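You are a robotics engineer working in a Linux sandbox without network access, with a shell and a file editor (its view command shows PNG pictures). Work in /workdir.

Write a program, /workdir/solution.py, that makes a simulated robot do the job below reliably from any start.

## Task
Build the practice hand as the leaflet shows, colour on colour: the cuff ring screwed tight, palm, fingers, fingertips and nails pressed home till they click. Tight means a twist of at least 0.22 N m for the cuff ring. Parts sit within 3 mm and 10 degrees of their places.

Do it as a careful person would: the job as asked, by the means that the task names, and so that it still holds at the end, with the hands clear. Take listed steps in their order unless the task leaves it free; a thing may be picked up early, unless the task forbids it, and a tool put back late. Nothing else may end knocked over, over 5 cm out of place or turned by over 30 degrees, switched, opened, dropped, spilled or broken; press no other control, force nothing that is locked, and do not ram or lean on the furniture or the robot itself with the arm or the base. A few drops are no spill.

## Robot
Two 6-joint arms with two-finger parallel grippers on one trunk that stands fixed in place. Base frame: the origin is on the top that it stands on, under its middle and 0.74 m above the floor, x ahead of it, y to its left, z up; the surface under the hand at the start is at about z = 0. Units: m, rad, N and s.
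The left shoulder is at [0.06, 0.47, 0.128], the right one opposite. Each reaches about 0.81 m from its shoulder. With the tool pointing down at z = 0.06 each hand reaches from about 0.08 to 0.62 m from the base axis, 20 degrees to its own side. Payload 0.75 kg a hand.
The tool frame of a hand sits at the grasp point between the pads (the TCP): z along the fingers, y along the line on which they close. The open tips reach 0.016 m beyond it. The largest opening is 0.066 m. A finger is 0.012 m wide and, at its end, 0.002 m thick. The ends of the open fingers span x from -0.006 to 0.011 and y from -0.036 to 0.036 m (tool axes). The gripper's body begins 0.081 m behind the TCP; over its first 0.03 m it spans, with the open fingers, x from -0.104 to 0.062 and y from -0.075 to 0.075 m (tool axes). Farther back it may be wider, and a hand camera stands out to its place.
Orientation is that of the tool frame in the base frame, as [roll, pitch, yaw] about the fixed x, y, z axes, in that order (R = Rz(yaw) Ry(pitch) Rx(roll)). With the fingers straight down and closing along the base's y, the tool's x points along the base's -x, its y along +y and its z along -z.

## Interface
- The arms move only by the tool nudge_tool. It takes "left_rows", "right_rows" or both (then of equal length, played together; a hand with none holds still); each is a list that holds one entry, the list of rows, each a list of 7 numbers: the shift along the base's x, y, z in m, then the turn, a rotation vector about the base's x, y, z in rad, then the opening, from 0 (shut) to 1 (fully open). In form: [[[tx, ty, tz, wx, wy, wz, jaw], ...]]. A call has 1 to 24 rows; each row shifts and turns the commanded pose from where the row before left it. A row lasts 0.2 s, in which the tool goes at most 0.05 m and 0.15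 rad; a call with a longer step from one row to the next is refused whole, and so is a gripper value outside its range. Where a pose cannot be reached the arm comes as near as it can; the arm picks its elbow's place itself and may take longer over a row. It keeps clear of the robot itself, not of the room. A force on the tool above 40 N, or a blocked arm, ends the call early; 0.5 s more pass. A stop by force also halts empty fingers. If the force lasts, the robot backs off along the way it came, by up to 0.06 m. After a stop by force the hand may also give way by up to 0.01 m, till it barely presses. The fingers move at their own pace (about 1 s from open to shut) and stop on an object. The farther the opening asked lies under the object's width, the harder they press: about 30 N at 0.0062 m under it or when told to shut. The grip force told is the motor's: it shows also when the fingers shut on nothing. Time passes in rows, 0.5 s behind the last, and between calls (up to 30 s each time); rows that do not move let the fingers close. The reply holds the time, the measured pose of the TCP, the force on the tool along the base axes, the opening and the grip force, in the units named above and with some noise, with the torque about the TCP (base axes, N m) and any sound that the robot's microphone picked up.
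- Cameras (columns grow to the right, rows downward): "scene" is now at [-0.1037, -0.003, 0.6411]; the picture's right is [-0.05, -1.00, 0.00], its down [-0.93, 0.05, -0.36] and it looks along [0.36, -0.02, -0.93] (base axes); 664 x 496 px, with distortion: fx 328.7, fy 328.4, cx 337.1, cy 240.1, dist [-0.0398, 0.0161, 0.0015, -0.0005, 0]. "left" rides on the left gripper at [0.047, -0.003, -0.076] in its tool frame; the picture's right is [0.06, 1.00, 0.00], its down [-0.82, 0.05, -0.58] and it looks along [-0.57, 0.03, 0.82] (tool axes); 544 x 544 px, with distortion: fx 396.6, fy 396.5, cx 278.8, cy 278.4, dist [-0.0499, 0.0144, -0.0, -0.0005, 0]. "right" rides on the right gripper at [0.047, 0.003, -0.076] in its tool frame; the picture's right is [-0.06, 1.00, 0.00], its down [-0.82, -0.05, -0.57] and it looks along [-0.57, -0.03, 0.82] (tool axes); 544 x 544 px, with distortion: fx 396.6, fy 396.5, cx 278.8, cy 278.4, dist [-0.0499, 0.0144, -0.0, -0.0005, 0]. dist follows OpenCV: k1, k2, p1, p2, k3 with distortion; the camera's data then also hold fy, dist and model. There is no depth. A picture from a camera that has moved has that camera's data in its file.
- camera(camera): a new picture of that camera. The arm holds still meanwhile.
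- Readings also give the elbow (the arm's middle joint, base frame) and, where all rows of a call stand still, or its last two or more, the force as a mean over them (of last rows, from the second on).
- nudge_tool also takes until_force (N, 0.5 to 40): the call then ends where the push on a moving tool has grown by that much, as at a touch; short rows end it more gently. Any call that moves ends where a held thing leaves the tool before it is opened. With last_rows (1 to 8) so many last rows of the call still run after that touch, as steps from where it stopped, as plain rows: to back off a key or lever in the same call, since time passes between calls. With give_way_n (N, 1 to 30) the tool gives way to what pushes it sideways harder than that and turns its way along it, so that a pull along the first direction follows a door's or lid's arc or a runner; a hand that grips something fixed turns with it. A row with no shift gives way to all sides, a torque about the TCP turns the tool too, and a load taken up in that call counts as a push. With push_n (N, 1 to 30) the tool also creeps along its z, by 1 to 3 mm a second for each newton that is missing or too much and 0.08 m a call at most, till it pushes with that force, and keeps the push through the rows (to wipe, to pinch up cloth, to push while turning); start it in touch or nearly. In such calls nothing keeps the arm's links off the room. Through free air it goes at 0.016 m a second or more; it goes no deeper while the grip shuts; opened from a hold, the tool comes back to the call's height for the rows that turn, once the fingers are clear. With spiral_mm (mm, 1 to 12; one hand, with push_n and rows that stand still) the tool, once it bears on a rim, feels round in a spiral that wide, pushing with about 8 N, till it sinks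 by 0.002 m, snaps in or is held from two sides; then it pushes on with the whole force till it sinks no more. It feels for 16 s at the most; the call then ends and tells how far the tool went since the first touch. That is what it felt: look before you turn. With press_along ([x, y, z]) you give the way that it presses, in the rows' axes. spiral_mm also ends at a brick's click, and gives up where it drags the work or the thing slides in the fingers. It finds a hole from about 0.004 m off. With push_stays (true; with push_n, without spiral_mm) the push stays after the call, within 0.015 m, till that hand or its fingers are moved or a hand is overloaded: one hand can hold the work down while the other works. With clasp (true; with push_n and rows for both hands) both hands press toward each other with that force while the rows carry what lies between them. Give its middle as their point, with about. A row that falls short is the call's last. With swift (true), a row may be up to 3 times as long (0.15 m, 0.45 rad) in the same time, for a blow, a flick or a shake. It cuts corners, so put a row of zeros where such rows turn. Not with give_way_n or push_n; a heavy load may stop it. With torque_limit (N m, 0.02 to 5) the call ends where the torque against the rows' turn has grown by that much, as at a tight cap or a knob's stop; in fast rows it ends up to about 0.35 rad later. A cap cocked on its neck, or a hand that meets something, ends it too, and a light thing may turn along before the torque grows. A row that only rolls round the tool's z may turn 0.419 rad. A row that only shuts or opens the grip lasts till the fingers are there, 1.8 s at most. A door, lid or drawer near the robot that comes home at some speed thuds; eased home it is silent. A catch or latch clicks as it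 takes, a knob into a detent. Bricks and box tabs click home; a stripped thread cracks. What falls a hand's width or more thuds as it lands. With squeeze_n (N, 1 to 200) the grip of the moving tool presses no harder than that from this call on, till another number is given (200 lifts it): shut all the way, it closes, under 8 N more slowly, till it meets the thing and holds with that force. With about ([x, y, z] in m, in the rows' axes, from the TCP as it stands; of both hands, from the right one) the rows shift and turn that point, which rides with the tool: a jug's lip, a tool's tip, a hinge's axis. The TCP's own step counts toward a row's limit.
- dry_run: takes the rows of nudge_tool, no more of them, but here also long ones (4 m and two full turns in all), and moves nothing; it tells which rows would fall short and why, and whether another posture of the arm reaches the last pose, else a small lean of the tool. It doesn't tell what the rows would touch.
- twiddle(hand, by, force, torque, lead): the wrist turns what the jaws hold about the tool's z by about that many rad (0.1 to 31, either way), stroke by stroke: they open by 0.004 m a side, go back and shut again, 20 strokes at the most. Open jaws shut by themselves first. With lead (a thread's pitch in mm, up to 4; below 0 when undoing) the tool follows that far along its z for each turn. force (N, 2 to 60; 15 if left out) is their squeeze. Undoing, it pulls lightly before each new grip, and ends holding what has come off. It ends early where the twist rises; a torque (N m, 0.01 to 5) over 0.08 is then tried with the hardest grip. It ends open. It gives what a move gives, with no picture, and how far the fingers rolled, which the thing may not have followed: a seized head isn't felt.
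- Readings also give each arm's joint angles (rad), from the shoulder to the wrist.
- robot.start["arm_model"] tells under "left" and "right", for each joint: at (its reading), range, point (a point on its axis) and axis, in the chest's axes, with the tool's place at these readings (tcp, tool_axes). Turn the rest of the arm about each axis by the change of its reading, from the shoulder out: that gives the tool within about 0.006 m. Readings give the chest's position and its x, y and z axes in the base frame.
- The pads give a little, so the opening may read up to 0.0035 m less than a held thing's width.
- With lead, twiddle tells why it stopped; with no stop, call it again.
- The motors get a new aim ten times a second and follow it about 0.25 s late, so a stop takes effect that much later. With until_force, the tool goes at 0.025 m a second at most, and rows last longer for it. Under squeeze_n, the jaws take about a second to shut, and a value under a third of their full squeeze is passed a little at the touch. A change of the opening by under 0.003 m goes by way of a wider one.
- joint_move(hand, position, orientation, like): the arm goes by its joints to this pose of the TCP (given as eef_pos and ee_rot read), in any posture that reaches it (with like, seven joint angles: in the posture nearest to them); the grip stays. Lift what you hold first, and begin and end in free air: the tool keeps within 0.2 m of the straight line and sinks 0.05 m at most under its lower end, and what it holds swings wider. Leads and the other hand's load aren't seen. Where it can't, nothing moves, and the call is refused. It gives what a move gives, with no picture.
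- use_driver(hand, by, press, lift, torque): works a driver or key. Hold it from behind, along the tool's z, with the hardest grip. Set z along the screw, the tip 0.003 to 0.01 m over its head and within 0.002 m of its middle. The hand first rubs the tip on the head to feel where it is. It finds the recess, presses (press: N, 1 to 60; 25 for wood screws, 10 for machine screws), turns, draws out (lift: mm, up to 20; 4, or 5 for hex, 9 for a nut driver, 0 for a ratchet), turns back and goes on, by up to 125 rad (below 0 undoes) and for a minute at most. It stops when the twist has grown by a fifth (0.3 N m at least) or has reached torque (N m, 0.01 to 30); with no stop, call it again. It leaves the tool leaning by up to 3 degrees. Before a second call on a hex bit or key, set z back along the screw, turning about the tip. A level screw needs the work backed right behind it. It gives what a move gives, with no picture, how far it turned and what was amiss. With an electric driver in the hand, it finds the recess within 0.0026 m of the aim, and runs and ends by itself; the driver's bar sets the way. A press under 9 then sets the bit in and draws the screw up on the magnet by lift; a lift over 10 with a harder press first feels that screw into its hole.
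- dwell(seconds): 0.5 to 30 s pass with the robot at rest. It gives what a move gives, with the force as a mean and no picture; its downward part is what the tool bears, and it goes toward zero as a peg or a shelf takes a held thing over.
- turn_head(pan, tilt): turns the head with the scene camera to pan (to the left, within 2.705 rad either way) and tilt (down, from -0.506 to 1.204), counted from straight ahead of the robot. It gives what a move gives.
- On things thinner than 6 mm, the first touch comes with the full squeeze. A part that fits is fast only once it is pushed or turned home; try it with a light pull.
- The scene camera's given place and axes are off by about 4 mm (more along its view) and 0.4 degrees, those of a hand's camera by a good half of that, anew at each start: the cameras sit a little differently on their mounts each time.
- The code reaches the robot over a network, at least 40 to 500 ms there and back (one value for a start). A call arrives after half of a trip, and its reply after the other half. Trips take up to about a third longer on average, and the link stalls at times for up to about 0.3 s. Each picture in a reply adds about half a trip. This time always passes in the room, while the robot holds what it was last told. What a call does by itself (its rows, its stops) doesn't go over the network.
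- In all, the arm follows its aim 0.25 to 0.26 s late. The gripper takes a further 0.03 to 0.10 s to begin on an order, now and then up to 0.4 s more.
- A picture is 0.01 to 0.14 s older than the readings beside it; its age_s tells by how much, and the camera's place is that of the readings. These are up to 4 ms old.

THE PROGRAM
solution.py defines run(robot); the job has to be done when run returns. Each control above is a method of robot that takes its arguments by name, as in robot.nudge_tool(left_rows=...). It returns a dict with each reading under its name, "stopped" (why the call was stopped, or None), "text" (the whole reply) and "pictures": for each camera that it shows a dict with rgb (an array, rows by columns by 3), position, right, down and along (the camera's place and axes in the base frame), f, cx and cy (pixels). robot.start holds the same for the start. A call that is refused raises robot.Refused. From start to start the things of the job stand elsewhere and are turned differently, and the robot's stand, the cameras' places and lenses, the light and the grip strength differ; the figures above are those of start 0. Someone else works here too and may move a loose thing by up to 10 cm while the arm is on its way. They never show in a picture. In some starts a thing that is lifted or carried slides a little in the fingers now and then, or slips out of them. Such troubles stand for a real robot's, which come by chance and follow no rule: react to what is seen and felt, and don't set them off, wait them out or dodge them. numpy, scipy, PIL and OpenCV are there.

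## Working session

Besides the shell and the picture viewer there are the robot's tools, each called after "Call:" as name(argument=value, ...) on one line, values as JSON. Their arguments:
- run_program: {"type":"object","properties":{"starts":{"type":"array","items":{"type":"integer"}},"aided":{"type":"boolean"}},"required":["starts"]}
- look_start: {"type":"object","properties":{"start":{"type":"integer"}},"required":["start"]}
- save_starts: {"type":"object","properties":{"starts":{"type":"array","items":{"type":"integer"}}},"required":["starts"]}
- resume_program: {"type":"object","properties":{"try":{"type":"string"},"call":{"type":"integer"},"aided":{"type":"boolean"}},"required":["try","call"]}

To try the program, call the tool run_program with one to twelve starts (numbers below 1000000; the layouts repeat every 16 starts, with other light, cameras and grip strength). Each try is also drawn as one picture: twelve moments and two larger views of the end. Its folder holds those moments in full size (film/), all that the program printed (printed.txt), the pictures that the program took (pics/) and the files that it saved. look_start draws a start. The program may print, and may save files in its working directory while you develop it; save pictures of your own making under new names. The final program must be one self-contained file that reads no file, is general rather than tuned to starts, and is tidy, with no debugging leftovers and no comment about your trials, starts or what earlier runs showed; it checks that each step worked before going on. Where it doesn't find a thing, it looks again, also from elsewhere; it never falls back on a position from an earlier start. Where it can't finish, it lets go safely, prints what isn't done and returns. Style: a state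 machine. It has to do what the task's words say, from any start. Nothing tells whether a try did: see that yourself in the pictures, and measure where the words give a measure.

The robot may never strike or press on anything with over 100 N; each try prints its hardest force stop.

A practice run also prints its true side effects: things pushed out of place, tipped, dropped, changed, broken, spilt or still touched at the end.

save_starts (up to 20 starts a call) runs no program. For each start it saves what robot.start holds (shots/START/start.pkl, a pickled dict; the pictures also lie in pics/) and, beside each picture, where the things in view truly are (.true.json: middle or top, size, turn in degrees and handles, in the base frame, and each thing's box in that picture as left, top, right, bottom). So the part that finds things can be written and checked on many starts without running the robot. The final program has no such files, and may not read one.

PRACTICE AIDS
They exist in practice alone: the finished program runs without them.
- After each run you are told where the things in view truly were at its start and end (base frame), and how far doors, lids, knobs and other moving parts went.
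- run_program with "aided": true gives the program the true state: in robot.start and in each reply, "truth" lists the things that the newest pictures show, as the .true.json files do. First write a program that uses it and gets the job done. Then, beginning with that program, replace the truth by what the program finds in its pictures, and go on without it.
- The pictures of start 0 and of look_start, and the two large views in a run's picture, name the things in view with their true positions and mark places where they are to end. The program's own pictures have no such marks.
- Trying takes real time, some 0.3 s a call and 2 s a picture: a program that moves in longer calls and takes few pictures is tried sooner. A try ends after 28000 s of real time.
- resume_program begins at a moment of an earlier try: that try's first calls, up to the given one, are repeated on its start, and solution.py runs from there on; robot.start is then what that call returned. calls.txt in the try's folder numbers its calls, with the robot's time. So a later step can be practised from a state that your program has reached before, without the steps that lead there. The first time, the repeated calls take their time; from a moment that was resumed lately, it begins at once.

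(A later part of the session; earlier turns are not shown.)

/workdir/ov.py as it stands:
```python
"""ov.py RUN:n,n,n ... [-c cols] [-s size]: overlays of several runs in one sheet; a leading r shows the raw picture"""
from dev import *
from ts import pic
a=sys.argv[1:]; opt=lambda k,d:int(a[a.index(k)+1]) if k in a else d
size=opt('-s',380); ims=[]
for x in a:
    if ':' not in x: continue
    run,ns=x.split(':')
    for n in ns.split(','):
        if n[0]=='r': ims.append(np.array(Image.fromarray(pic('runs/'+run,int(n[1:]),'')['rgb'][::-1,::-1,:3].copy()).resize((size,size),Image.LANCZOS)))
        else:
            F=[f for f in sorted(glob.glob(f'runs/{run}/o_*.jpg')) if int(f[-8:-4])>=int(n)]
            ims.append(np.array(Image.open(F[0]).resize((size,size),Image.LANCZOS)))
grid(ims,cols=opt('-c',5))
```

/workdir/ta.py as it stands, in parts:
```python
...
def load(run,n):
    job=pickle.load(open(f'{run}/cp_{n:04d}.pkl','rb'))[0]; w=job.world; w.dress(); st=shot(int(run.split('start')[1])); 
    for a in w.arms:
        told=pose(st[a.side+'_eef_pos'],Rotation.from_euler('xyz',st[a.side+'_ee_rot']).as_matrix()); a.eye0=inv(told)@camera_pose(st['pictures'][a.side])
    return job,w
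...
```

```bash
cd /workdir; cat src/g_plan.py
```

```text
# ---------------------------------------------------------------- choosing holds, order and places

ENTRY = dict(wrist=0.012, ring=0.056, palm=0.013, finger=0.009, tip=0.009, nail=0.0064)  # length of the way in
HOVER = 0.011           # the height over the way in from which a part is aimed
PAD_MIDDLE = 0.0024
EYE = (0.047, 0.0, -0.076)      # about where a hand's camera sits in the tool's frame
BEARINGS = np.arange(36) * 10 * DEG
ROLL_HEIGHT = dict(base=0.0315, ring=0.0385)     # of the grasp point while the hand turns these

THIN = 0.003            # a nail between its flat sides
HANDOVER = 3.0          # what it costs to pass a nail from hand to hand
RAKING = 9.0            # and to draw it over the table

Hold = namedtuple("Hold", "pose width gape")
Move = namedtuple("Move", "cost arm hold on goal final")     # the goal is on that thing, that hand or the table
NO_MOVE = Move(np.inf, *[None] * 5)


def kind_of(name):
    return name.rpartition(" ")[2]


def relay_cost(name):
    """What it costs to set a part down and take it anew; a nail has to find a narrow slot for that."""
    return 7.0 if kind_of(name) == "nail" else 4.0


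def earlier_than(name):
    return PARTS[:PARTS.index(next(step for step in STEPS if name in step)[0])]


def leaning(bearing, lean):
    """The tool pointing down, then leant toward the bearing; the camera is below it for a lean above 0."""
    return rot_z(bearing) @ rot_y(-lean) @ DOWN


def hold_at(point, turn, depth):
    return pose(np.asarray(point) - turn @ (PAD_MIDDLE, 0, depth), turn)


def back_off(T, distance):
    """Away from the work: half up, half back along the fingers."""
    way = UP - T[..., :3, 2]
    return shifted(T, distance * way / norm(way)[..., None])


def grips_of(name):
    """Rows of: grip point, width, depth in the jaws (all mm), bearings allowed, and {lean: cost}.
    The steep holds are for parts that lie; the square ones only for dragging those or for handing them over."""
    kind, flat, edge, round_ = kind_of(name), (0, 18), (9, 27), range(36)
    upright = {-15: 1.2, 0: 0.4, 12: 0.05, 24: 0, 35: 0.3, 45: 0.9}
    steep, square = {-68: 2.0, -60: 2.2, 50: 2.0, 55: 1.8, 60: 1.8, 66: 2.2}, {-90: 3.0, 78: 3.0, 90: 3.0, 105: 3.3}
    if kind == "wrist":
        return [((0, 0, 27), 33, 6, flat, {0: 0.1, 12: 0, 24: 0.2, 35: 0.6, **steep, **square}),
                ((0, 0, 27), 40, 6, (7, 8, 9, 10, 11, 25, 26, 27, 28, 29), {12: 2.5, **steep, **square})]
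    if kind == "ring":
        return [((0, 0, 9), 57.6, 9.5, round_, {0: 0, 15: 1, 30: 1.5})]
    if kind == "palm":
        return [((2, 0, 78), 24, 6, flat, {-15: 0.8, 0: 0, 12: 0.05, 24: 0.3, 35: 0.8}),
                ((-9, -2, 103), 56.4, 11, edge, {**steep, 74: 2.4}),
                ((0.5, 0, 4), 43, 11, edge, {90: 3.0, 105: 3.0})]
    size = DIM[name]
    if kind == "finger":
        return [((0, 0, 18), 2 * size[0], 8, round_, upright),
                ((0.9 * size[2], 0, size[3] - 7), 2 * size[1], 11, round_, {**steep, **square})]
    if kind == "tip":
        return [((0, 0, 17), 2 * size[1], 8, round_, upright),
                ((0, 0, size[2] - 4), 2 * size[1], 11, round_, {**steep, **square})]
    slim = {-32: 7.5, -24: 7, -12: 6, 0: 3, 8: 0.5, 16: 0, 24: 0, 32: 0.3, 40: 1.2}
    return [((0, 1.5 - size[1], 26.5), THIN / MM, 8, flat, slim),
            ((0, -1.6, 8), size[0], 17, edge, {-102: 9, -90: 4.3, -78: 9, 78: 9, 90: 4, 102: 9})]


class Holds:
    """The ways to hold a part: the tool's poses in the part's frame."""

    def __init__(self, name):
        rows = [(point, width, depth, bearings, lean, cost)
                for point, width, depth, bearings, leans in grips_of(name) for lean, cost in leans.items()]
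        self.all_round = np.array([hold_at(np.array(point) * MM, leaning(BEARINGS, lean * DEG), depth * MM)
                                   for point, _, depth, _, lean, _ in rows])
        self.row, self.bearing = np.array([(r, b) for r, row in enumerate(rows) for b in row[3]]).T
        self.poses = self.all_round[self.row, self.bearing]
        self.row_width = np.array([row[1] for row in rows]) * MM
        self.width = self.row_width[self.row]
        self.lean, self.cost = np.array([row[4:] for row in rows], float)[self.row].T
        if kind_of(name) == "finger":       # jaws that close along a finger's bend tilt it
            self.cost = self.cost + 0.6 * np.abs(DIM[name][2] * np.sin(BEARINGS[self.bearing]))
        self.poor_view = np.select([np.abs(self.lean) > 75, self.lean >= 50, self.lean < -50], [np.inf, 4, 1.5], 0)

    def __getitem__(self, k):
        return Hold(self.poses[k], self.width[k], gape(self.width[k]))


holds_of = lru_cache(None)(Holds)


def gape(width):
    return np.minimum(width + 0.015, OPENING)


def loosened(width):
    return np.minimum(width + 0.008, OPENING)


def way_to_take(T):
    return [T, back_off(T, 0.025), back_off(T, 0.055), shifted(T, 0.03 * UP)]


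def way_to_seat(T, kind):
    above = shifted(T, (ENTRY[kind] + HOVER) * UP)
    return [T, above, back_off(above, 0.02), back_off(T, 0.035)]


@lru_cache(None)
def goal_of(name):
    """A part's place in the base's frame."""
    if name == "base":
        return np.eye(4)
    parent, T = seat_of(name)
    return goal_of(parent) @ T


@lru_cache(None)
def crowding(name, other):
    """The room that each hold on a part leaves to another part of the hand, on the way to its seat."""
    holds = holds_of(name)
    if other == seat_of(name)[0] and kind_of(name) == "nail":
        return np.full(len(holds.poses), PLENTY)
    blocks = Obstacles(blocks_of(shape_of(other), goal_of(other)))
    return np.min([blocks.hand_room(T, [holds.width, loosened(holds.width)])
                   for T in way_to_seat(goal_of(name) @ holds.poses, kind_of(name))[::3]], 0)


@lru_cache(None)
def hiding(name, other):
    """What it costs each hold on a part that another part of the hand hides it while it is aimed."""
    target = goal_of(name)[:3, 3] + HOVER * UP
    eyes = carry(shifted(goal_of(name) @ holds_of(name).poses, (ENTRY[kind_of(name)] + HOVER) * UP), [EYE])[:, 0]
    sights = np.linspace(target, eyes, 20, axis=1)[:, 1:]
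    blocks = Obstacles(blocks_of(shape_of(other), goal_of(other)))
    return 2.5 * (blocks.room(sights, 0.001) < 0) * (other != seat_of(name)[0])


def over_axis(arm, point, roll=0.0):
    """The tool pointing down with the last joint's axis through this point."""
    turn = leaning(heading(point - arm.shoulder) - roll, 0)
    return pose(point + turn @ (arm.flange[:3, 3] * (1, 1, 0)), turn)


class Planner:
    """Costs are arrays over arms and holds; an infinite one rules a way out."""

    def __init__(self, world):
        self.world, self.failures = world, []

    def space(self, arm, gone, more=()):
        return Space(self.world, arm, [thing for thing in self.world.things.values() if thing.name in gone], more)

    def grudge(self, name, arm):
        """What speaks against each hold on the part, because one like it has failed."""
        poses = holds_of(name).poses
        return sum(2.5 * np.exp(-((poses - move.hold.pose)[:, :3, :3] ** 2).sum((1, 2)) / 0.3)
                   for failed, move in self.failures if failed == name and move.arm is arm)

    def pegs(self, thing):
        """For a lying nail the jaws go deeper than its hold says; as much taller are the pegs on the boards."""
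        boards = [board for board in self.world.things.values() if board.kind == "board"]
        return [(shifted(T, 0.005 * UP), half + 0.002, radius) for board in boards
                for T, half, radius in blocks_of(board.shape, board.place)[1:] if thing.kind == "nail" and thing.on is None]

    def taking(self, thing, gone=(), more=()):
        holds, costs = holds_of(thing.name), []
        T = thing.place @ holds.poses
        downward = T[:, 2, 2] < -np.cos(50 * DEG) if tilt_of(thing.place) > 1 else np.ones(len(T), bool)
        for arm in self.world.arms:
            cost, width = np.full(len(T), np.inf), holds.width[downward]
            space = self.space(arm, [thing.name, *gone], [*more, *self.pegs(thing)])
            cost[downward] = space.strain(way_to_take(T[downward]), [width, gape(width)])
            costs.append(cost + holds.cost + self.grudge(thing.name, arm))
        return np.array(costs)

    @staticmethod
    def reaching(name, base, spaces, wanted):
        """The cost of bringing a part to its seat, with the wanted holds."""
        holds = holds_of(name)
        wanted = wanted & np.isfinite(holds.poor_view)
        costs, width = np.full((2, len(wanted)), np.inf), holds.width[wanted]
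        way = way_to_seat(base @ goal_of(name) @ holds.poses[wanted], kind_of(name))
        for cost, space in zip(costs, spaces):
            cost[wanted] = space.strain(way, [width, loosened(width)]) if wanted.any() else np.inf
        return costs + holds.poor_view

    @staticmethod
    def any_spin(name, costs):
        """The ring may go on turned any way: for each hold, the cheapest one that differs only by a spin."""
        holds, best = holds_of(name), np.indices(costs.shape)[1]
        for row in np.unique(holds.row) if name == "ring" else ():
            alike = np.flatnonzero(holds.row == row)
            best[:, alike] = alike[costs[:, alike].argmin(1), None]
        return np.take_along_axis(costs, best, 1), best

    def seating(self, thing):
        parent = seat_of(thing.name)[0]
        spaces = [self.space(arm, [thing.name] + [parent] * (thing.kind == "nail")) for arm in self.world.arms]
        hidden = np.max([hiding(thing.name, other) for other in [parent, *filter(self.world.is_seated, PARTS)]
                         if other != thing.name], 0)
        return hidden + self.reaching(thing.name, self.world["base"].place, spaces, crowding(thing.name, parent) > TIGHTEST)

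    def rolling(self, name, base):
        """The arm that can turn the base or the ring farthest at one go, and the ends of its stroke."""
        strokes = [(arm, self.space(arm, ["base", "wrist", "ring"]).free_roll(
            over_axis(arm, base[:3, 3] * (1, 1, 0) + ROLL_HEIGHT[name] * UP))) for arm in self.world.arms]
        return max(((arm, ends) for arm, ends in strokes if ends is not None), default=None,
                   key=lambda stroke: np.ptp(stroke[1][:, 5]) + min(leeway(stroke[1].mean(0)), 0.3) - 0.3 * is_parked(stroke[0]))

    def stances(self, thing):
        """Places to stand a part, and the turns that it may have at each."""
        if thing.kind != "nail":
            return self.free_spots(thing, norm(thing.shape.points[:, :2]).max()), np.ones(36, bool)
        nails = [t.place[:3, 3] for t in self.world.things.values() if t.kind == "nail" and t is not thing]
        slots = [self.world["nail board"].place @ slot_of(k) for k in range(5)]
        return [T for T in slots if all(norm(nail - T[:3, 3]) > 0.03 for nail in nails)], np.arange(36) % 18 == 0

    def free_spots(self, thing, radius):
        world = self.world
        others = [t for t in world.things.values() if t is not thing]
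        grid = np.array([(x, y, 0.012) for x in np.arange(0.05, 0.46, 0.015) for y in np.arange(-0.36, 0.37, 0.015)])
        grid = grid[[cv2.pointPolygonTest(world.table, (x, y), True) > 0.01 for x, y, _ in grid]]
        blocks = furniture(world)[1:] + world.strangers + [b for t in others for b in blocks_of(t.shape, t.place)]
        room = Obstacles(blocks).room(grid[:, None], radius, 0.05)
        spots, merit = [], np.where(room > 0.012, room - 0.03 * np.abs(grid[:, 1]), -1)
        while merit.max() > -1 and len(spots) < 20:
            spots.append(grid[merit.argmax()] * (1, 1, 0))
            merit[norm(grid - spots[-1]) < 0.06] = -1
        return [pose(spot) for spot in spots]

    def standing(self, thing, spots, turns):
        """The cost of holding the part at each stance, over arms, holds, spots and turns."""
        holds = holds_of(thing.name)
        around = (holds.bearing[:, None] + np.arange(36)) % 36
        wanted = np.zeros(holds.all_round.shape[:2], bool)
        usable = np.isfinite(holds.poor_view)
        wanted[holds.row[usable, None], around[usable][:, turns]] = True
        T = np.array(spots)[:, None] @ holds.all_round[wanted]
        width = holds.row_width[np.nonzero(wanted)[0]]
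        costs = np.full((2, len(spots)) + wanted.shape, np.inf)
        for cost, arm in zip(costs, self.world.arms):
            space = self.space(arm, [thing.name] + ["nail board"] * (thing.kind == "nail"))
            cost[:, wanted] = space.strain(way_to_take(T)[::2], [gape(width)])
        return np.where(turns, costs[:, :, holds.row[:, None], around], np.inf).transpose(0, 2, 1, 3)

    def holding(self, thing):
        """In place of the cost of taking a part: the hold that it is in, which costs nothing."""
        costs = np.full((2, len(holds_of(thing.name).poses)), np.inf)
        unlike = ((holds_of(thing.name).poses - inv(thing.T))[:, :3] * (1, 1, 1, 10)) ** 2
        costs[self.world.arms.index(thing.on), unlike.sum((1, 2)).argmin()] = 0
        return costs

    def lying(self, thing, spots, onward):
        """The part laid down at each spot in every direction, what each arm and hold pays for being there,
        and what it costs to go on from there."""
        holds, turns = holds_of(thing.name), rot_z(BEARINGS[::3]) @ thing.place[:3, :3]
        heights = np.array([ground_under(self.world, spot) for spot in spots]) - (thing.shape.points @ turns[0, 2]).min()
        lies = pose((spots[:, None] - turns @ thing.shape.middle) * (1, 1, 0) + heights[:, None, None] * UP, turns)
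        downward = np.flatnonzero((thing.place @ holds.poses)[:, 2, 2] < -np.cos(50 * DEG))
        costs = np.full(lies.shape[:2] + onward.shape, np.inf)
        for a, arm in enumerate(self.world.arms):
            costs[..., a, downward] = self.space(arm, [thing.name], self.pegs(thing)).strain(
                way_to_take(lies[:, :, None] @ holds.poses[downward])[::2], [gape(holds.width[downward])])
        return lies, costs, (costs + holds.cost + onward).min((2, 3))

    def dragging(self, thing, taking, onward):
        """A lying part that no hand can stand up where it is, is first laid down somewhere better."""
        spots = self.free_spots(thing, norm(thing.shape.high - thing.shape.middle))[:20 if thing.kind == "nail" else 8]
        if not spots:
            return NO_MOVE
        lies, costs, rest = self.lying(thing, np.array(spots)[:, :3, 3], onward)
        costs = relay_cost(thing.name) + taking + costs + rest[..., None, None]
        spot, turn, a, k = np.unravel_index(costs.argmin(), costs.shape)
        return Move(costs.min(), self.world.arms[a], holds_of(thing.name)[k], None, lies[spot, turn], False)

    def raking(self, thing, onward):
        """A nail that lies too close to something is drawn into the open, under the end of the shut jaws."""
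        world, place = self.world, thing.place
        top = np.r_[carry(place, (0, 0, 0.007))[:2], carry(place, thing.shape.points)[:, 2].max()]
        ways = np.array([far * level(a) for a in BEARINGS[::2] for far in (0.035, 0.07, 0.11, 0.16)])
        track = top + 0.004 * UP + np.linspace(0.012, norm(ways) + 0.015, 30).T[..., None] * (ways / norm(ways)[:, None])[:, None]
        on_table = [cv2.pointPolygonTest(world.table, tuple(top[:2] + way[:2]), False) > 0 for way in ways]
        ways = ways[(self.space(world.arms[0], [thing.name], self.pegs(thing)).room(track, 0.008) > 0) & on_table]
        if not len(ways):
            return NO_MOVE
        steps = np.array([ground_under(world, top + way) != ground_under(world, top) for way in ways])
        rest = np.minimum(self.lying(thing, top + ways, onward)[2], 30).mean(1) + 15 * norm(ways) + 5 * steps
        bearing, lean, roll = (DEG * a.ravel() for a in np.meshgrid(range(0, 360, 20), (5, 20, 35, 50), range(0, 360, 90)))
        turn = leaning(bearing, lean) @ rot_z(roll)
        end = (PAD_MIDDLE, 0, 0.0156) - np.clip(6 * turn[:, 2], -1, 1) * (0.005, 0.0018, 0)
        start, best = pose(top - np.einsum("kij,kj->ki", turn, end), turn), NO_MOVE
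        for arm in world.arms:
            space = self.space(arm, [thing.name])
            coming = RAKING + 2 * lean + space.strain([back_off(start, far) for far in (0.025, 0.055)], [0.02])
            for k in np.argsort(rest)[:12]:
                costs = coming + rest[k] + space.strain([shifted(start, t * ways[k]) for t in np.linspace(0, 1, 5)], [0])
                if costs.min() < best.cost:
                    hold = Hold(inv(place) @ start[costs.argmin()], 0, 0.02)
                    best = Move(costs.min(), arm, hold, None, shifted(place, ways[k]), False)
        return best

    def board_shift(self):
        """If a nail stands so close to an arm's foot that the jaws hardly fit: another one, and the move by which
        it draws the board clear."""
        world, board = self.world, self.world["nail board"]
        nails, feet = [t for t in world.riders(board) if t.kind == "nail"], Obstacles(furniture(world)[4:])
        places = np.array([[nail.place[:3, 3] for nail in nails]])
        if len(nails) < 2 or feet.room(places, 0)[0] > 0.028:
            return None, NO_MOVE
        turns = np.arange(8) * 45 * DEG
        ways = 0.024 * rot_z(turns) @ board.place[:3, 0]
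        outline = carry(board.place, np.stack(np.meshgrid(*[np.linspace(-0.5, 0.5, 15)] * 2, 0.5), -1).reshape(-1, 3)
                        * DIM["board"] * MM)
        others = Obstacles(furniture(world)[1:4] + world.strangers + [
            b for t in world.things.values() if board not in t.chain() for b in blocks_of(t.shape, t.place)])
        merit = feet.room(places + ways[:, None], 0, 0.036) - 0.006 * np.abs(np.sin(turns))
        merit[others.room(outline + ways[:, None], 0) < 0.004] = -1
        costs = np.array([self.taking(nail) for nail in nails])
        n, a, k = np.unravel_index(costs.argmin(), costs.shape)
        if merit.max() < feet.room(places, 0)[0] + 0.004:
            return None, NO_MOVE
        goal = shifted(nails[n].place, ways[merit.argmax()])
        return nails[n], Move(costs.min(), world.arms[a], holds_of(nails[n].name)[k], None, goal, False)

    def move(self, thing, taking, direct=True):
        """The next thing to do with a part: which arm holds it how, and whether it must be set down first."""
        world, holds, price = self.world, holds_of(thing.name), relay_cost(thing.name)
        seating, alike = self.any_spin(thing.name, self.seating(thing))
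        onward, relay = seating, np.full(seating.shape + (1, 1), np.inf)
        if not direct or (taking + seating).min() > price + taking.min() + seating.min():
            spots, turns = self.stances(thing)
            standing = self.standing(thing, spots, turns) if spots else relay
            for _ in range(2):
                relay = price + standing + np.minimum((standing + (holds.cost + onward)[..., None, None]).min((0, 1)), 100)
                onward = np.minimum(seating, relay.min((2, 3)))
        if not direct:
            onward, seating = relay.min((2, 3)), seating + np.inf
        passed_to, taken = np.isinf(holds.poor_view) & (direct and thing.kind == "nail"), (holds.cost + onward)[::-1]
        onward = np.where(passed_to, HANDOVER + taken.min(1)[:, None], onward)
        a, k = np.unravel_index((taking + onward).argmin(), taking.shape)
        cost, arm = taking[a, k] + onward[a, k], world.arms[a]
        if cost > 20 and tilt_of(thing.place) > 1:
            rake = self.raking(thing, onward) if thing.kind == "nail" and thing.on is None else NO_MOVE
            detour = min(self.dragging(thing, taking, onward), rake, key=lambda move: move.cost)
            if detour.cost < cost:
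                return detour
        if passed_to[k]:
            return Move(cost, arm, holds[k], world.arms[1 - a], inv(holds.poses[taken[a].argmin()]), False)
        if onward[a, k] == seating[a, k]:
            parent, T = seat_of(thing.name)
            return Move(cost, arm, holds[k], world[parent], T @ holds.poses[alike[a, k]] @ inv(holds.poses[k]), True)
        spot, turn = np.unravel_index(relay[a, k].argmin(), relay.shape[2:])
        T = spots[spot] @ pose(turn=rot_z(BEARINGS[turn]))
        on = world["nail board"] if thing.kind == "nail" else None
        return Move(cost, arm, holds[k], on, T if on is None else inv(on.place) @ T, False)

    def meeting(self, thing, move):
        """The tool's pose at which a held part is offered to the other hand."""
        giver, taker, hold = move.arm, move.on, inv(move.goal)
        across = heading(taker.shoulder - giver.shoulder)
        bearing, lean, roll = (DEG * a.ravel() for a in np.meshgrid((-30, 0, 30), (30, 45, 60), np.arange(0, 360, 20)))
        points = np.stack(np.meshgrid((0.16, 0.24, 0.32, 0.4), (-0.08, 0, 0.08), (0.1, 0.17, 0.24, 0.32)), -1)
        offers = pose(points.reshape(-1, 1, 3), leaning(across + bearing, lean) @ rot_z(roll)).reshape(-1, 4, 4)
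        offers = offers[(offers @ thing.T @ hold)[:, :3, 2] @ level(across) < -0.4]
        costs = 4 * offers[:, 2, 3]
        for arm, way in ((giver, [offers, offers @ pose(-0.08 * UP)]),
                         (taker, [offers @ thing.T @ back_off(hold, distance) for distance in (0, 0.1)])):
            unusual = norm(np.nan_to_num(arm.joints_at(way[0]) - PARKED)[:, 3:5])
            costs += self.space(arm, [thing.name]).strain(way, [OPENING]) + unusual
        if np.isinf(costs.min()):
            raise Unreachable("the hands have no room to meet")
        return offers[costs.argmin()]

    def shedding(self, thing, move):
        """The last resort for a held part: the upright hand leaves it on a free spot, just as it hangs in the jaws."""
        turns = leaning(BEARINGS, 0) @ thing.T[:3, :3]
        low = (thing.shape.points @ turns[0, 2]).min()
        goals = pose(np.reshape(self.free_spots(thing, 0.03), (-1, 1, 4, 4))[..., :3, 3] - low * UP, turns)
        costs = self.space(move.arm, [thing.name]).strain(way_to_take(shifted(goals @ inv(thing.T), 0.01 * UP)), [OPENING])
        costs += 0.2 * np.arange(len(goals))[:, None]
        if np.isinf(costs).all():
            raise Unreachable("there is no place for it")
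        return move._replace(on=None, goal=goals.reshape(-1, 4, 4)[costs.argmin()], final=False)

    def pressing(self, thing):
        """The move that takes hold of a part where it is seated."""
        holds, costs = holds_of(thing.name), self.seating(thing)
        a, k = np.unravel_index((costs + holds.cost).argmin(), costs.shape)
        return Move(costs[a, k], self.world.arms[a], holds[k], thing.on, seat_of(thing.name)[1], True)

    def fetching(self, name, base=None):
        """The cost of getting a part into each hold, with a rough price for going by way of the table.
        With the base's pose, the hand as it is built by then stands in the way."""
        if name not in self.world.things:
            return np.tile(holds_of(name).cost, (2, 1))
        built = [] if base is None else [block for part in earlier_than(name)
                                         for block in blocks_of(shape_of(part), base @ goal_of(part))]
        taking = self.taking(self.world[name], earlier_than(name), built)
        detour = np.minimum(taking.min(1), 8) + relay_cost(name) + 1
        detour = detour[:, None] + 30 * np.isinf(taking).all(1)[:, None] if kind_of(name) == "nail" else detour.min()
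        return np.minimum(taking, detour + holds_of(name).cost)

    def order(self, names, base, fetching):
        """The cost and the order of one step's parts, found by taking the hand apart again."""
        step = next(step for step in STEPS if names[0] in step)
        there = ["base"] + earlier_than(names[0]) + [name for name in step if name not in names]
        spaces = [self.space(arm, PARTS + ["base"]) for arm in self.world.arms]

        def bother(name, before):
            others = there + [other for other in before if other != name]
            return (pinch(np.min([crowding(name, other) for other in others], 0))
                    + np.max([hiding(name, other) for other in others], 0))

        ways = {name: fetching[name] + self.any_spin(name, self.reaching(name, base, spaces, bother(name, []) < np.inf))[0]
                for name in names}

        def cost(name, before):
            return min((ways[name] + bother(name, before)).min(), 100)

        left, order, total = list(names), [], 0.0
        while left:
            last = min(left, key=lambda name: cost(name, left) - cost(name, []))
            total += cost(last, left)
            left.remove(last)
            order.insert(0, last)
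        return total, order

    def place_for_base(self):
        """How the base should be turned for all that is to come; it is shifted only where turning does not do."""
        world, now = self.world, self.world["base"].place
        fetching, turns = {name: self.fetching(name) for name in PARTS}, wrap(np.arange(24) * 15 * DEG)

        def cost(base):
            stroke = self.rolling("ring", base)
            fetching.update({name: self.fetching(name, base) for name in STEPS[-1]})
            return ((100 if stroke is None else 6 / np.ptp(stroke[1][:, 5]))
                    + sum(self.order(step, base, fetching)[0] for step in STEPS))

        def best_at(spot):
            poses = pose(spot, rot_z(turns) @ now[:3, :3])
            costs = np.array([cost(base) for base in poses])
            brink = np.clip(np.maximum(np.roll(costs, 1), np.roll(costs, -1)) - costs, 0, 15)
            costs += 0.3 * brink + 0.7 * (turns != 0) + np.abs(turns) / 4
            return costs.min(), poses[costs.argmin()]

        least, best = best_at(now[:3, 3])
        if least < 60:
            return best
        blocks = furniture(world)[1:] + world.strangers + [
            b for t in world.things.values() if t.name != "base" for b in blocks_of(t.shape, t.place)]
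        spots = world.base_home + 0.036 * np.array([level(a) for a in np.arange(8) * 45 * DEG])
        room = Obstacles(blocks).room(np.linspace(now[:3, 3], spots, 4, axis=1)[:, 1:] + 0.008 * UP, DIM["base"][0] * MM)
        spot = min([now[:3, 3], *spots[room > 0.01]], key=lambda spot: cost(pose(spot, best[:3, :3])))
        return min((least, best), best_at(spot), key=lambda option: option[0])[1]
```

```bash
cd /workdir; python3 ov.py 043_start46:r671,r682,r690,r695,r698 043_start33:r591,r600,r608,r612,r621 -s 390
```

```text
(no output)
```

View /workdir/v/m.png

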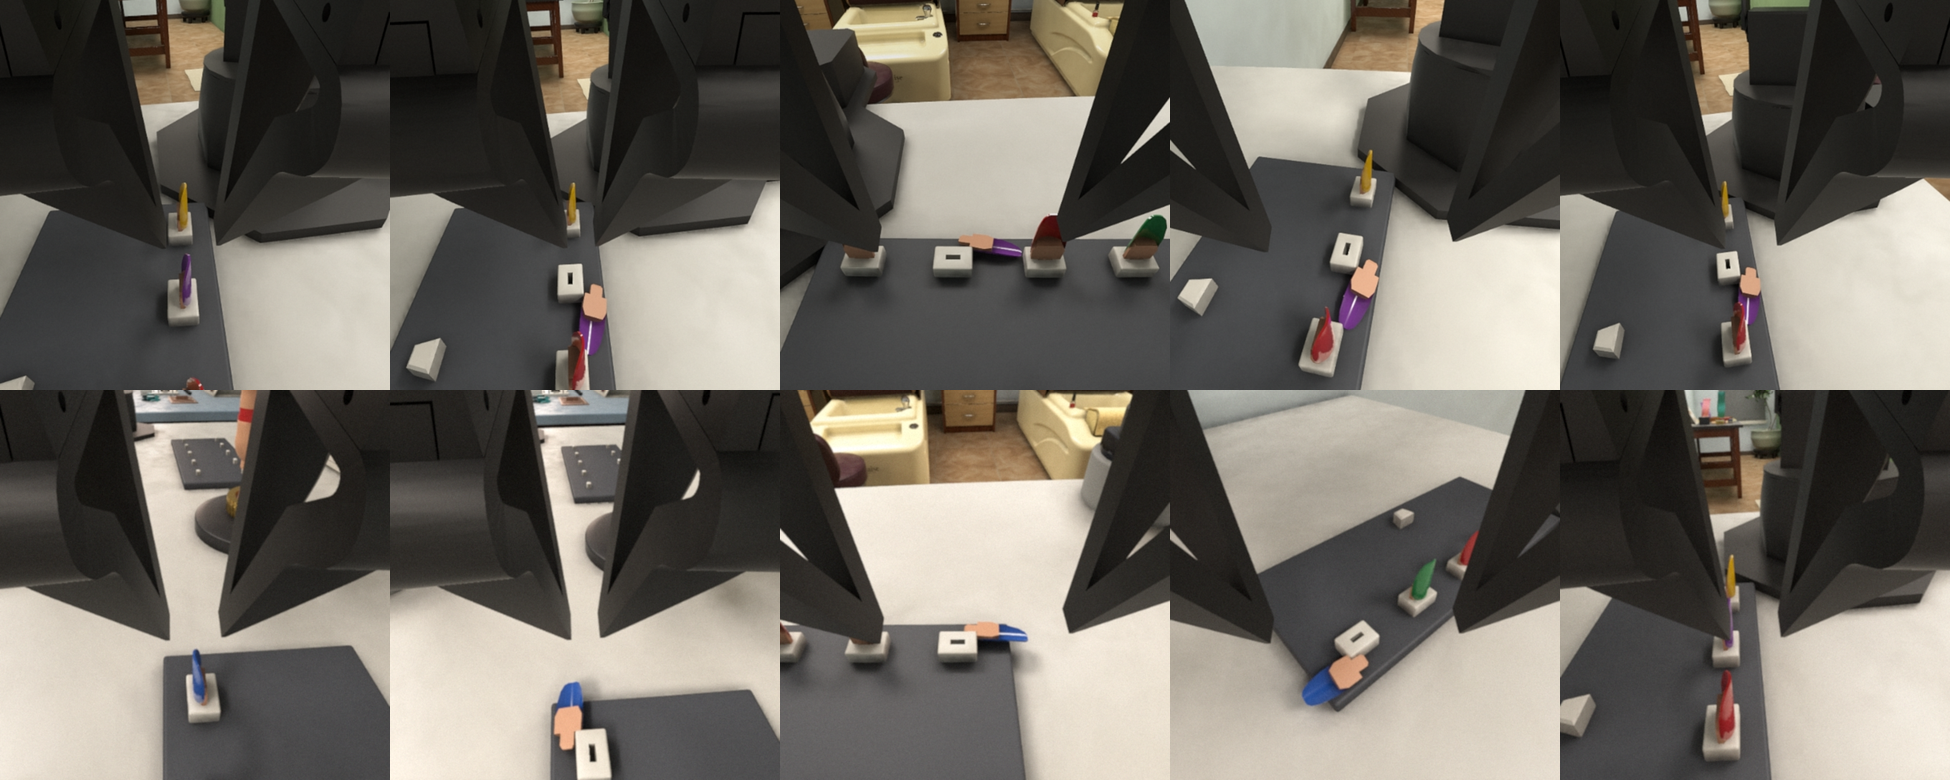

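```bash
cd /workdir; python3 lg.py 043_start26 -b | cut -c1-200 | grep -v "^    let_go TRUE" | head -120
```

```text
#0 READY finding the parts
    run missing [] bad [('red finger',[7.8,-2,-0.5],-1,0),('yellow tip',[7.7,-0.3,0],-2,0),('green finger',[7.2,0.7,0],-1,0)]
#69 TURN_BASE finding the parts
#84 APPROACH the wrist l 0.3 L12 b0
#115 APPROACH the ring r 5.7 L0 b350
#119 APPROACH the ring r 6.3 L0 b140
the ring: the ring is not where it was
#123 RECOVER the ring
    run missing [] bad [('base',[4.5,-1.3,-6.1],0,0),('red finger',[7.8,-1.8,-0.5],-1,0),('yellow tip',[7.8,-0.2,0],-2,0),('green finger',[7.5,0.7,0],-1,0)]
#133 APPROACH the ring r 6.4 L0 b300
#167 SCREW the ring
#192 SCREW the ring
#217 SCREW the ring
   [234 nudge_tool] stopped in row 10 (right hand): the torque grew by the amount asked; RESET
#245 APPROACH the palm r 7.7 L55 b90 ->(0.07,-0.24)
#270 APPROACH the palm r 0.1 L12 b0
#303 APPROACH the purple finger l 2 L24 b0
    let_go no truth
#336 APPROACH the blue finger r 0.9 L12 b0
#368 APPROACH the green finger l 1.1 L24 b350
the green finger: the green finger is not where it was
#385 RECOVER the green finger
#397 APPROACH the yellow finger r 1.1 L0 b180
#426 APPROACH the green finger r 0.7 L12 b0
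#461 APPROACH the red finger l 0.7 L12 b0
the red finger: the left arm finds no free way
#475 RECOVER the red finger
#487 APPROACH the red finger r 0.6 L12 b0
#516 APPROACH the purple tip l 2.3 L35 b350
the purple tip: the purple finger is not where it was
#531 RECOVER the purple tip
    let_go no truth
#544 APPROACH the purple tip r 1.4 L24 b0
    let_go no truth
#576 APPROACH the green tip l 1.7 L24 b270
#603 APPROACH the blue tip l 2.3 L35 b200
#635 APPROACH the yellow tip l 2.4 L35 b340
#665 APPROACH the red tip l 1 L24 b350
#697 SHIFT_BOARD the red tip
#697 APPROACH the purple nail r 5.5 L24 b0
the purple nail: the purple tip is not where it was
#713 RECOVER the purple nail
    let_go no truth
#731 APPROACH the purple nail r 7.5 L24 b0
the purple nail: the purple tip is not where it was
#746 RECOVER the purple nail
    let_go no truth
#790 APPROACH the purple nail r 10.4 L24 b0
the purple nail: the purple nail is not where it was
#800 RECOVER the purple nail
    run missing [] bad [('base',[5,-0.5,-6.5],0,0),('wrist',[4.7,-0.7,-6.4],0,0),('blue finger',[5.1,-0.8,-4.8],0,0),('palm',[5.7,-1.8,-5.1],0,0)]
#823 APPROACH the blue nail r 0.8 L24 b0
the blue nail: the blue tip is not where it was
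#840 RECOVER the blue nail
#876 APPROACH the blue nail r 3 L24 b0
the blue nail: the blue tip is not where it was
#893 RECOVER the blue nail
#910 APPROACH the blue nail r 5.1 L40 b0
#941 APPROACH the green nail r 0.5 L24 b0
#971 APPROACH the yellow nail r 0.3 L16 b0
#1001 APPROACH the red nail r 0.2 L16 b0
#1026 APPROACH the purple nail r 41 L-89 b301 ->(0.16,-0.28)
#1030 RAKE the purple nail
    touch_ground [-1.1,-0.5,1.1,0.1,0.2,0.1] low 4
    run missing [] bad [('base',[5.5,-0.2,-6.9],0,0),('red finger',[5.2,0.6,-5.3],-1,0),('green finger',[5.6,-0.3,-4.7],0,0),('wrist',[5.2,-0.3,-6.8],0,0),('yellow finger
#1071 APPROACH the purple nail r 35.7 L83 b61 ->(0.13,-0.11)
#1075 RAKE the purple nail
    touch_ground [-0.5,-2.8,-0.5,-0.7,0.4,-0.3] low 2.7
    run missing [] bad [('base',[5.6,-0.2,-6.9],0,0),('red finger',[5.3,0.6,-5.3],-1,0),('green finger',[5.6,-0.2,-4.7],0,0),('wrist',[5.3,-0.3,-6.8],0,0),('yellow finger
#1114 APPROACH the purple nail l 23.2 L102 b90 ->(0.01,0.00)
    touch_ground [-1.5,2.8,2.8,0.7,0.2,0.1] low -0.6
#1130 HAND_OVER the purple nail
the purple nail: the purple tip is not where it was
#1152 RECOVER the purple nail
    let_go no truth
#1185 APPROACH the purple nail r 16.2 L16 b180 ->(0.05,-0.03)
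   [1219 nudge_tool] stopped in row 3 (right hand): the held thing left the tool; RESET
the purple nail: the right arm was stopped: stopped in row 3 (right hand): the held thing left the tool
#1219 RECOVER the purple nail
    run missing ['purple nail'] bad [('base',[5.4,-0.2,-6.9],0,0),('red finger',[5.1,0.7,-5.4],-1,0),('green finger',[5.4,-0.2,-4.7],0,0),('wrist',[5.1,-0.2,-6.8],0,0),('
```

```bash
cd /workdir; cat src/j_survey.py; sed -n '/^def board_shape/,/^def leaflet/p' src/b_shape.py; python3 -c "
import json;d=json.load(open('dim.json'));print({k:d[k] for k in d if 'board' in k or 'peg' in k or 'slot' in k or k=='red nail'})"
```

```text
# ---------------------------------------------------------------- surveying the table

SURE = 0.75             # the score from which a part counts as recognised
ROUGHLY = np.array([0.011, 0.011, 0.0002, 0.15 * DEG, 0.15 * DEG, 3 * DEG])
IN_SLOT = np.array([0.0003, 0.0003, 0.0002, 1.5 * DEG, 1 * DEG, 2 * DEG])


def laid(T, z):
    """T stood upright at this height."""
    return pose([T[0, 3], T[1, 3], z], rot_z(heading(T[:3, 0])))


def resting_spread(T):
    return STANDING if tilt_of(T) < 0.2 else LYING


class Survey:
    """The scene camera shows where something stands; a hand's camera then tells what it is."""

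    def __init__(self, world):
        self.world, self.glances = world, []

    def missing(self, but=()):
        return [name for name in PARTS if name not in self.world.things and kind_of(name) not in but]

    def glance(self, point, distance, shun=(), **options):
        """A close look, from another side than the last looks at that spot."""
        before = [bearing for spot, bearing in self.glances if norm(spot - point) < 0.025][-2:]
        view = look_at(self.world, point, distance, shun=[*before, *shun], **options)
        self.glances.append((point, heading(view.T[:3, 2])))
        return view

    def overview(self):
        """The scene camera's picture, with the arms out of its way."""
        for arm in sorted(self.world.arms, key=lambda arm: -abs(arm.T[1, 3])):
            park(self.world, arm)
        return self.world.head.picture()

    def run(self, doubted=()):
        """Things may be moved meanwhile, so it goes on till a new overview shows nothing new."""
        if self.world.table is None:
            self.lay_out()
        for again in range(4):
            scene = self.overview()
            if self.check(scene, () if again else doubted) and not self.missing():
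                break
            self.find_nails()
            self.follow_up(lambda: self.blobs(scene))
            if again == 1:
                self.search_hand()
            if again == 2:
                self.sweep()
        self.blobs(scene)

    def lay_out(self):
        """Finds the boards, the leaflet and the base. Both arms then agree with the scene camera on the base."""
        world = self.world
        seen = self.place_boards(self.overview(), ROUGHLY)
        found = self.find_base(seen)
        scene = self.overview()
        if not found or norm(self.slabs(scene)["base"][:3, 3] - seen[:3, 3]) > 0.007:
            world.forget(world["base"])
            for arm in world.arms:
                arm.unlearn()
            raise Trouble("the base is not where the scene camera showed it")
        world.head.T = shifted(world.head.T, world["base"].place[:3, 3] - seen[:3, 3])
        self.place_boards(scene, STANDING)
        slots = carry(world["nail board"].place, [slot_of(k)[:3, 3] for k in range(5)])
        self.follow_up(lambda: [blob for blob in self.blobs(scene) if blob.size > 0.04
                                or norm(slots - blob.point).min() > 0.03], ("nail",))
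        self.align(scene)
        self.find_nails()

    def place_boards(self, scene, spread):
        T, score = find_leaflet(scene)
        if score > 0.5:
            self.world.put("leaflet", T, spread)
        slabs = self.slabs(scene)
        for name in ("nail board", "finger board"):
            self.world.put(name, slabs[name], spread)
        self.blobs(scene)
        return slabs["base"]

    def slabs(self, scene):
        first, second, base = (T for T, _ in find_slabs(scene, self.world))
        return dict(zip(("nail board", "finger board", "base"), (*tell_boards(scene, (first, second)), base)))

    def align(self, scene):
        """Corrects the scene camera by the things now known, and notes how far the table surely reaches."""
        world = self.world
        bodies = [Body(thing.shape, thing.place) for thing in world.things.values() if thing.name in PARTS + ["base"]]
        fit(scene, bodies, [world.head], covariance([0.005] * 3 + [0.5 * DEG] * 3), (5, 4, 3, 2, 2))
        self.place_boards(scene, STANDING / 2)
        corners = [point for thing in world.things.values() for point in carry(thing.place, thing.shape.points)
                   if point[2] < 0.015] + [arm.shoulder + (0.1, 0, 0) for arm in world.arms]
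        world.table = cv2.convexHull(np.array(corners, np.float32)[:, :2].copy())

    def check(self, scene, doubted):
        """Looks again at whatever does not seem to be where it was. True if nothing has moved."""
        world, slabs, calm = self.world, self.slabs(scene), True
        moved = [name for name, T in slabs.items() if norm(T[:3, 3] - world[name].place[:3, 3]) > 0.012]
        for name in set(moved) - {"base"}:
            world.put(name, slabs[name], ROUGHLY)
        self.blobs(scene)
        if ("base" in moved or world["base"] in doubted) and not self.confirm(world["base"]):
            if not self.find_base(pose(slabs["base"][:3, 3], world["base"].place[:3, :3])):
                raise Trouble("the base is not to be seen")
            return False
        things = list(world.things.values())
        drawing, colourful = Drawing(scene, things), traits(scene.rgb)[1] > 0.16
        owner = np.where(np.isin(drawing.stuff, (WHITE, ANY)), -1, drawing.body)[drawing.ranks]
        for k, thing in enumerate(things):
            faded = (owner == k).sum() > 20 and colourful[owner == k].mean() < 0.4
            if thing.name in PARTS and thing in world.things.values() and (faded or thing in doubted) and not world.is_fast(thing):
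                if not self.confirm(thing):
                    world.forget(thing)
                    calm = False
        return calm

    def confirm(self, thing):
        """Whether a close look shows the thing at about its place."""
        world = self.world
        for _ in range(3):
            view = self.glance(thing.middle, viewing_distance(thing), leave_out=world.riders(thing))
            world.belief.loosen(thing.chain()[-1], STANDING / 2)
            if recheck(world, view, thing, STANDING)[0] and (thing.kind == "nail" or thing.match > thing.least_match + 0.08):
                return True
        return False

    def find_base(self, T):
        world = self.world
        found = self.find_turn(world.put("base", T, ROUGHLY * (1, 1, 1, 1, 1, 4)), [[arm] for arm in world.arms], 0)
        world.base_home = world["base"].place[:3, 3]
        return found

    def find_turn(self, thing, arms=(), agreed=1):
        """Looks at an upright thing from one side after another, till two looks agree on how it is turned."""
        world = self.world
        for chosen in [*arms] + [world.arms] * 4:
            try:
                view = self.glance(thing.middle, viewing_distance(thing), arms=chosen, leave_out=world.riders(thing))
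            except Unreachable:
                continue
            world.belief.loosen(thing, STANDING * (0.2, 0.2, 0, 0, 0, 2))
            shows, as_thought = recheck(world, view, thing, STANDING)
            agreed = shows * (agreed * as_thought + 1)
            if agreed == 2:
                return True
        return False

    def blobs(self, view):
        """The colourful patches that nothing known explains. Until they are known they are kept clear of."""
        world = self.world
        blobs = find_blobs(view, [thing for thing in world.things.values() if thing.name in PARTS + ["leaflet"]])
        known = Obstacles([post(0, 0, 0.01, 0, 0.01)] + [block for thing in world.things.values() if thing.name in PARTS
                                                        for block in blocks_of(thing.shape, thing.place)])
        world.strangers = [post(*blob.point[:2], *((0.025, 0, 0.06) if blob.length < 0.075 else (0.07, 0, 0.115)))
                           for blob in blobs if self.missing() or known.room(blob.point[None, None], 0, 0.05)[0] > 0.03]
        return blobs

    def follow_up(self, blobs_now, but=()):
        """Examines the blobs, the nearest first and each at most twice, till no part is missing."""
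        examined = []
        while self.missing(but):
            def effort(blob):
                tries = sum(norm(point - blob.point) < 0.015 for point in examined)
                return tries + min(norm(blob.point - arm.T[:3, 3]) + 0.3 * is_parked(arm) for arm in self.world.arms)

            blob = min(blobs_now(), key=effort, default=None)
            if blob is None or effort(blob) >= 2:
                return
            examined.append(blob.point)
            try:
                self.examine(blob)
            except Unreachable:
                continue

    def examine(self, seen):
        world = self.world
        view = self.glance(seen.point + UP * 0.25 * max(seen.length - 0.05, 0), np.clip(2.2 * seen.length, 0.15, 0.24))
        world.look(view)
        around = world.backdrop(view)
        blobs = [blob for blob in find_blobs(view, [body for body in around if body.shape.stuff[0] != DARK])
                 if norm(blob.point - seen.point) < 0.04 + blob.size]
        for blob in sorted(blobs, key=lambda blob: norm(blob.point - seen.point) - blob.size)[:2]:
            guess = recognise(world, view, around, blob, self.missing())
            if guess and guess.score > SURE and self.note(view, guess):
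                return

    def note(self, view, guess):
        world, upright = self.world, tilt_of(guess.T) < 0.2
        T = laid(guess.T, ground_under(world, guess.T[:3, 3])) if upright else guess.T
        grounds = [ground_under(world, T[:3, 3] + 0.015 * level(a)) for a in SPINS]
        thing = world.put(guess.name, T, resting_spread(T) + np.eye(6)[2] * 0.6 * np.ptp(grounds))
        if not recheck(world, view, thing, resting_spread(T))[0]:
            world.forget(thing)
            return False
        if upright and thing.kind == "tip":
            self.find_turn(thing)
        return True

    def find_nails(self):
        """Looks which nail stands in each slot of the board."""
        world, board = self.world, self.world["nail board"]
        for k in [2, 1, 0, 3, 4] * 2:
            names = [name for name in self.missing() if kind_of(name) == "nail"]
            if not names or any(norm(nail.T[:3, 3] - slot_of(k)[:3, 3]) < 0.01 for nail in world.riders(board)):
                continue
            point, along = carry(board.place @ slot_of(k), (0, 0, 0.015)), heading(board.place[:3, 0])
            view = self.glance(point, 0.15, shun=(along, along + np.pi))
            around, best = world.backdrop(view), (0.9 * SURE, None, None)
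            for name in names:
                for T in slot_of(k) @ pose(turn=rot_z(np.array([0, np.pi]))):
                    nail = Body(shape_of(name, ("tab",)), board.place @ T)
                    shift, _ = slide(view, around + [nail], [nail], 60)
                    moved = shifted(nail.T, view.on_plane(view.project(point) + shift, point[2])[0] - point)
                    guess = try_poses(view, around, name, [moved], nail.shape)[0]
                    score = guess.score - (norm(guess.T[:3, 3] - nail.T[:3, 3]) / 0.04) ** 2
                    best = max(best, (score, name, T), key=lambda entry: entry[0])
            if best[1]:
                nail = world.put(best[1], best[2], IN_SLOT, board)
                world.belief.loosen(board, STANDING / 3)
                if not world.look(view, [nail]):
                    world.forget(nail)

    def search_hand(self):
        """Looks whether a missing part sits at its place on the hand after all."""
        world = self.world
        for name in self.missing():
            parent, T = seat_of(name)
            if all(map(world.is_seated, earlier_than(name))):
                ghosts, thing = dict(world.ghosts), world.put(name, T, UNCLICKED, world[parent])
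                if not self.confirm(thing):
                    world.forget(thing)
                    world.ghosts = ghosts

    def sweep(self):
        """Searches with the hands' cameras where the scene camera does not see."""
        world = self.world
        for y in (0.0, -0.16, -0.32, 0.16, 0.32):
            for x in (0.1, 0.24, 0.38):
                if not self.missing():
                    return
                try:
                    view = self.glance(np.array([x, y, 0.0]), 0.27)
                except Unreachable:
                    continue
                known = [body for body in world.backdrop(view) if body.shape.stuff[0] != DARK]
                blobs = [blob for blob in find_blobs(view, known) if norm(blob.point[:2] - (x, y)) < 0.14]
                self.follow_up(lambda: blobs)


def viewing_distance(thing):
    return np.clip(2.2 * (thing.shape.high - thing.shape.low).max(), 0.14, 0.22)
def board_shape(nails):
    long, wide, high = DIM["board"]
    s = Shape()
    s.prism([box(0, 0, z, long, wide - 2.7 * nails) for z in (0, high)], DARK, trust=0.25)
    if nails:
        pitch, row, top = DIM["nail board"]
        block_wide, block_deep, aside, slot_wide, slot_deep = DIM["nail block"]
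        for k in range(-2, 3):
            s.prism([box(k * pitch, row + aside, z, block_wide, block_deep) for z in (high, top)], WHITE)
            s.add(box(k * pitch, row, top + 0.02, slot_wide, slot_deep), HOLE, normal=UP)
        s.peg(*DIM["palm peg"][:2], high, DIM["palm peg"][2:])
    else:
        pitch, row = DIM["finger board"]
        for k in range(-2, 3):
            for y in (-row, row):
                s.peg(k * pitch, y, high, DIM["board peg"])
    return s.done()


def leaflet_shape():
{'base peg': [16.8, 10.5, 12, 12, 1.5], 'wrist peg': [16.8, 10.5, 12, 13, 1.5], 'peg': [8.4, 5.25, 6, 9, 1.2], 'red nail': [16.62, 5.71], 'board': [249.6, 109.2, 10], 'nail board': [48, -34, 17.7], 'finger board': [48, 32], 'board peg': [7.3, 4.5, 5.1, 6.2, -0.1], 'palm peg': [8, 32.5, 16.8, 10.5, 11.5, 10.5, 1.8]}
```

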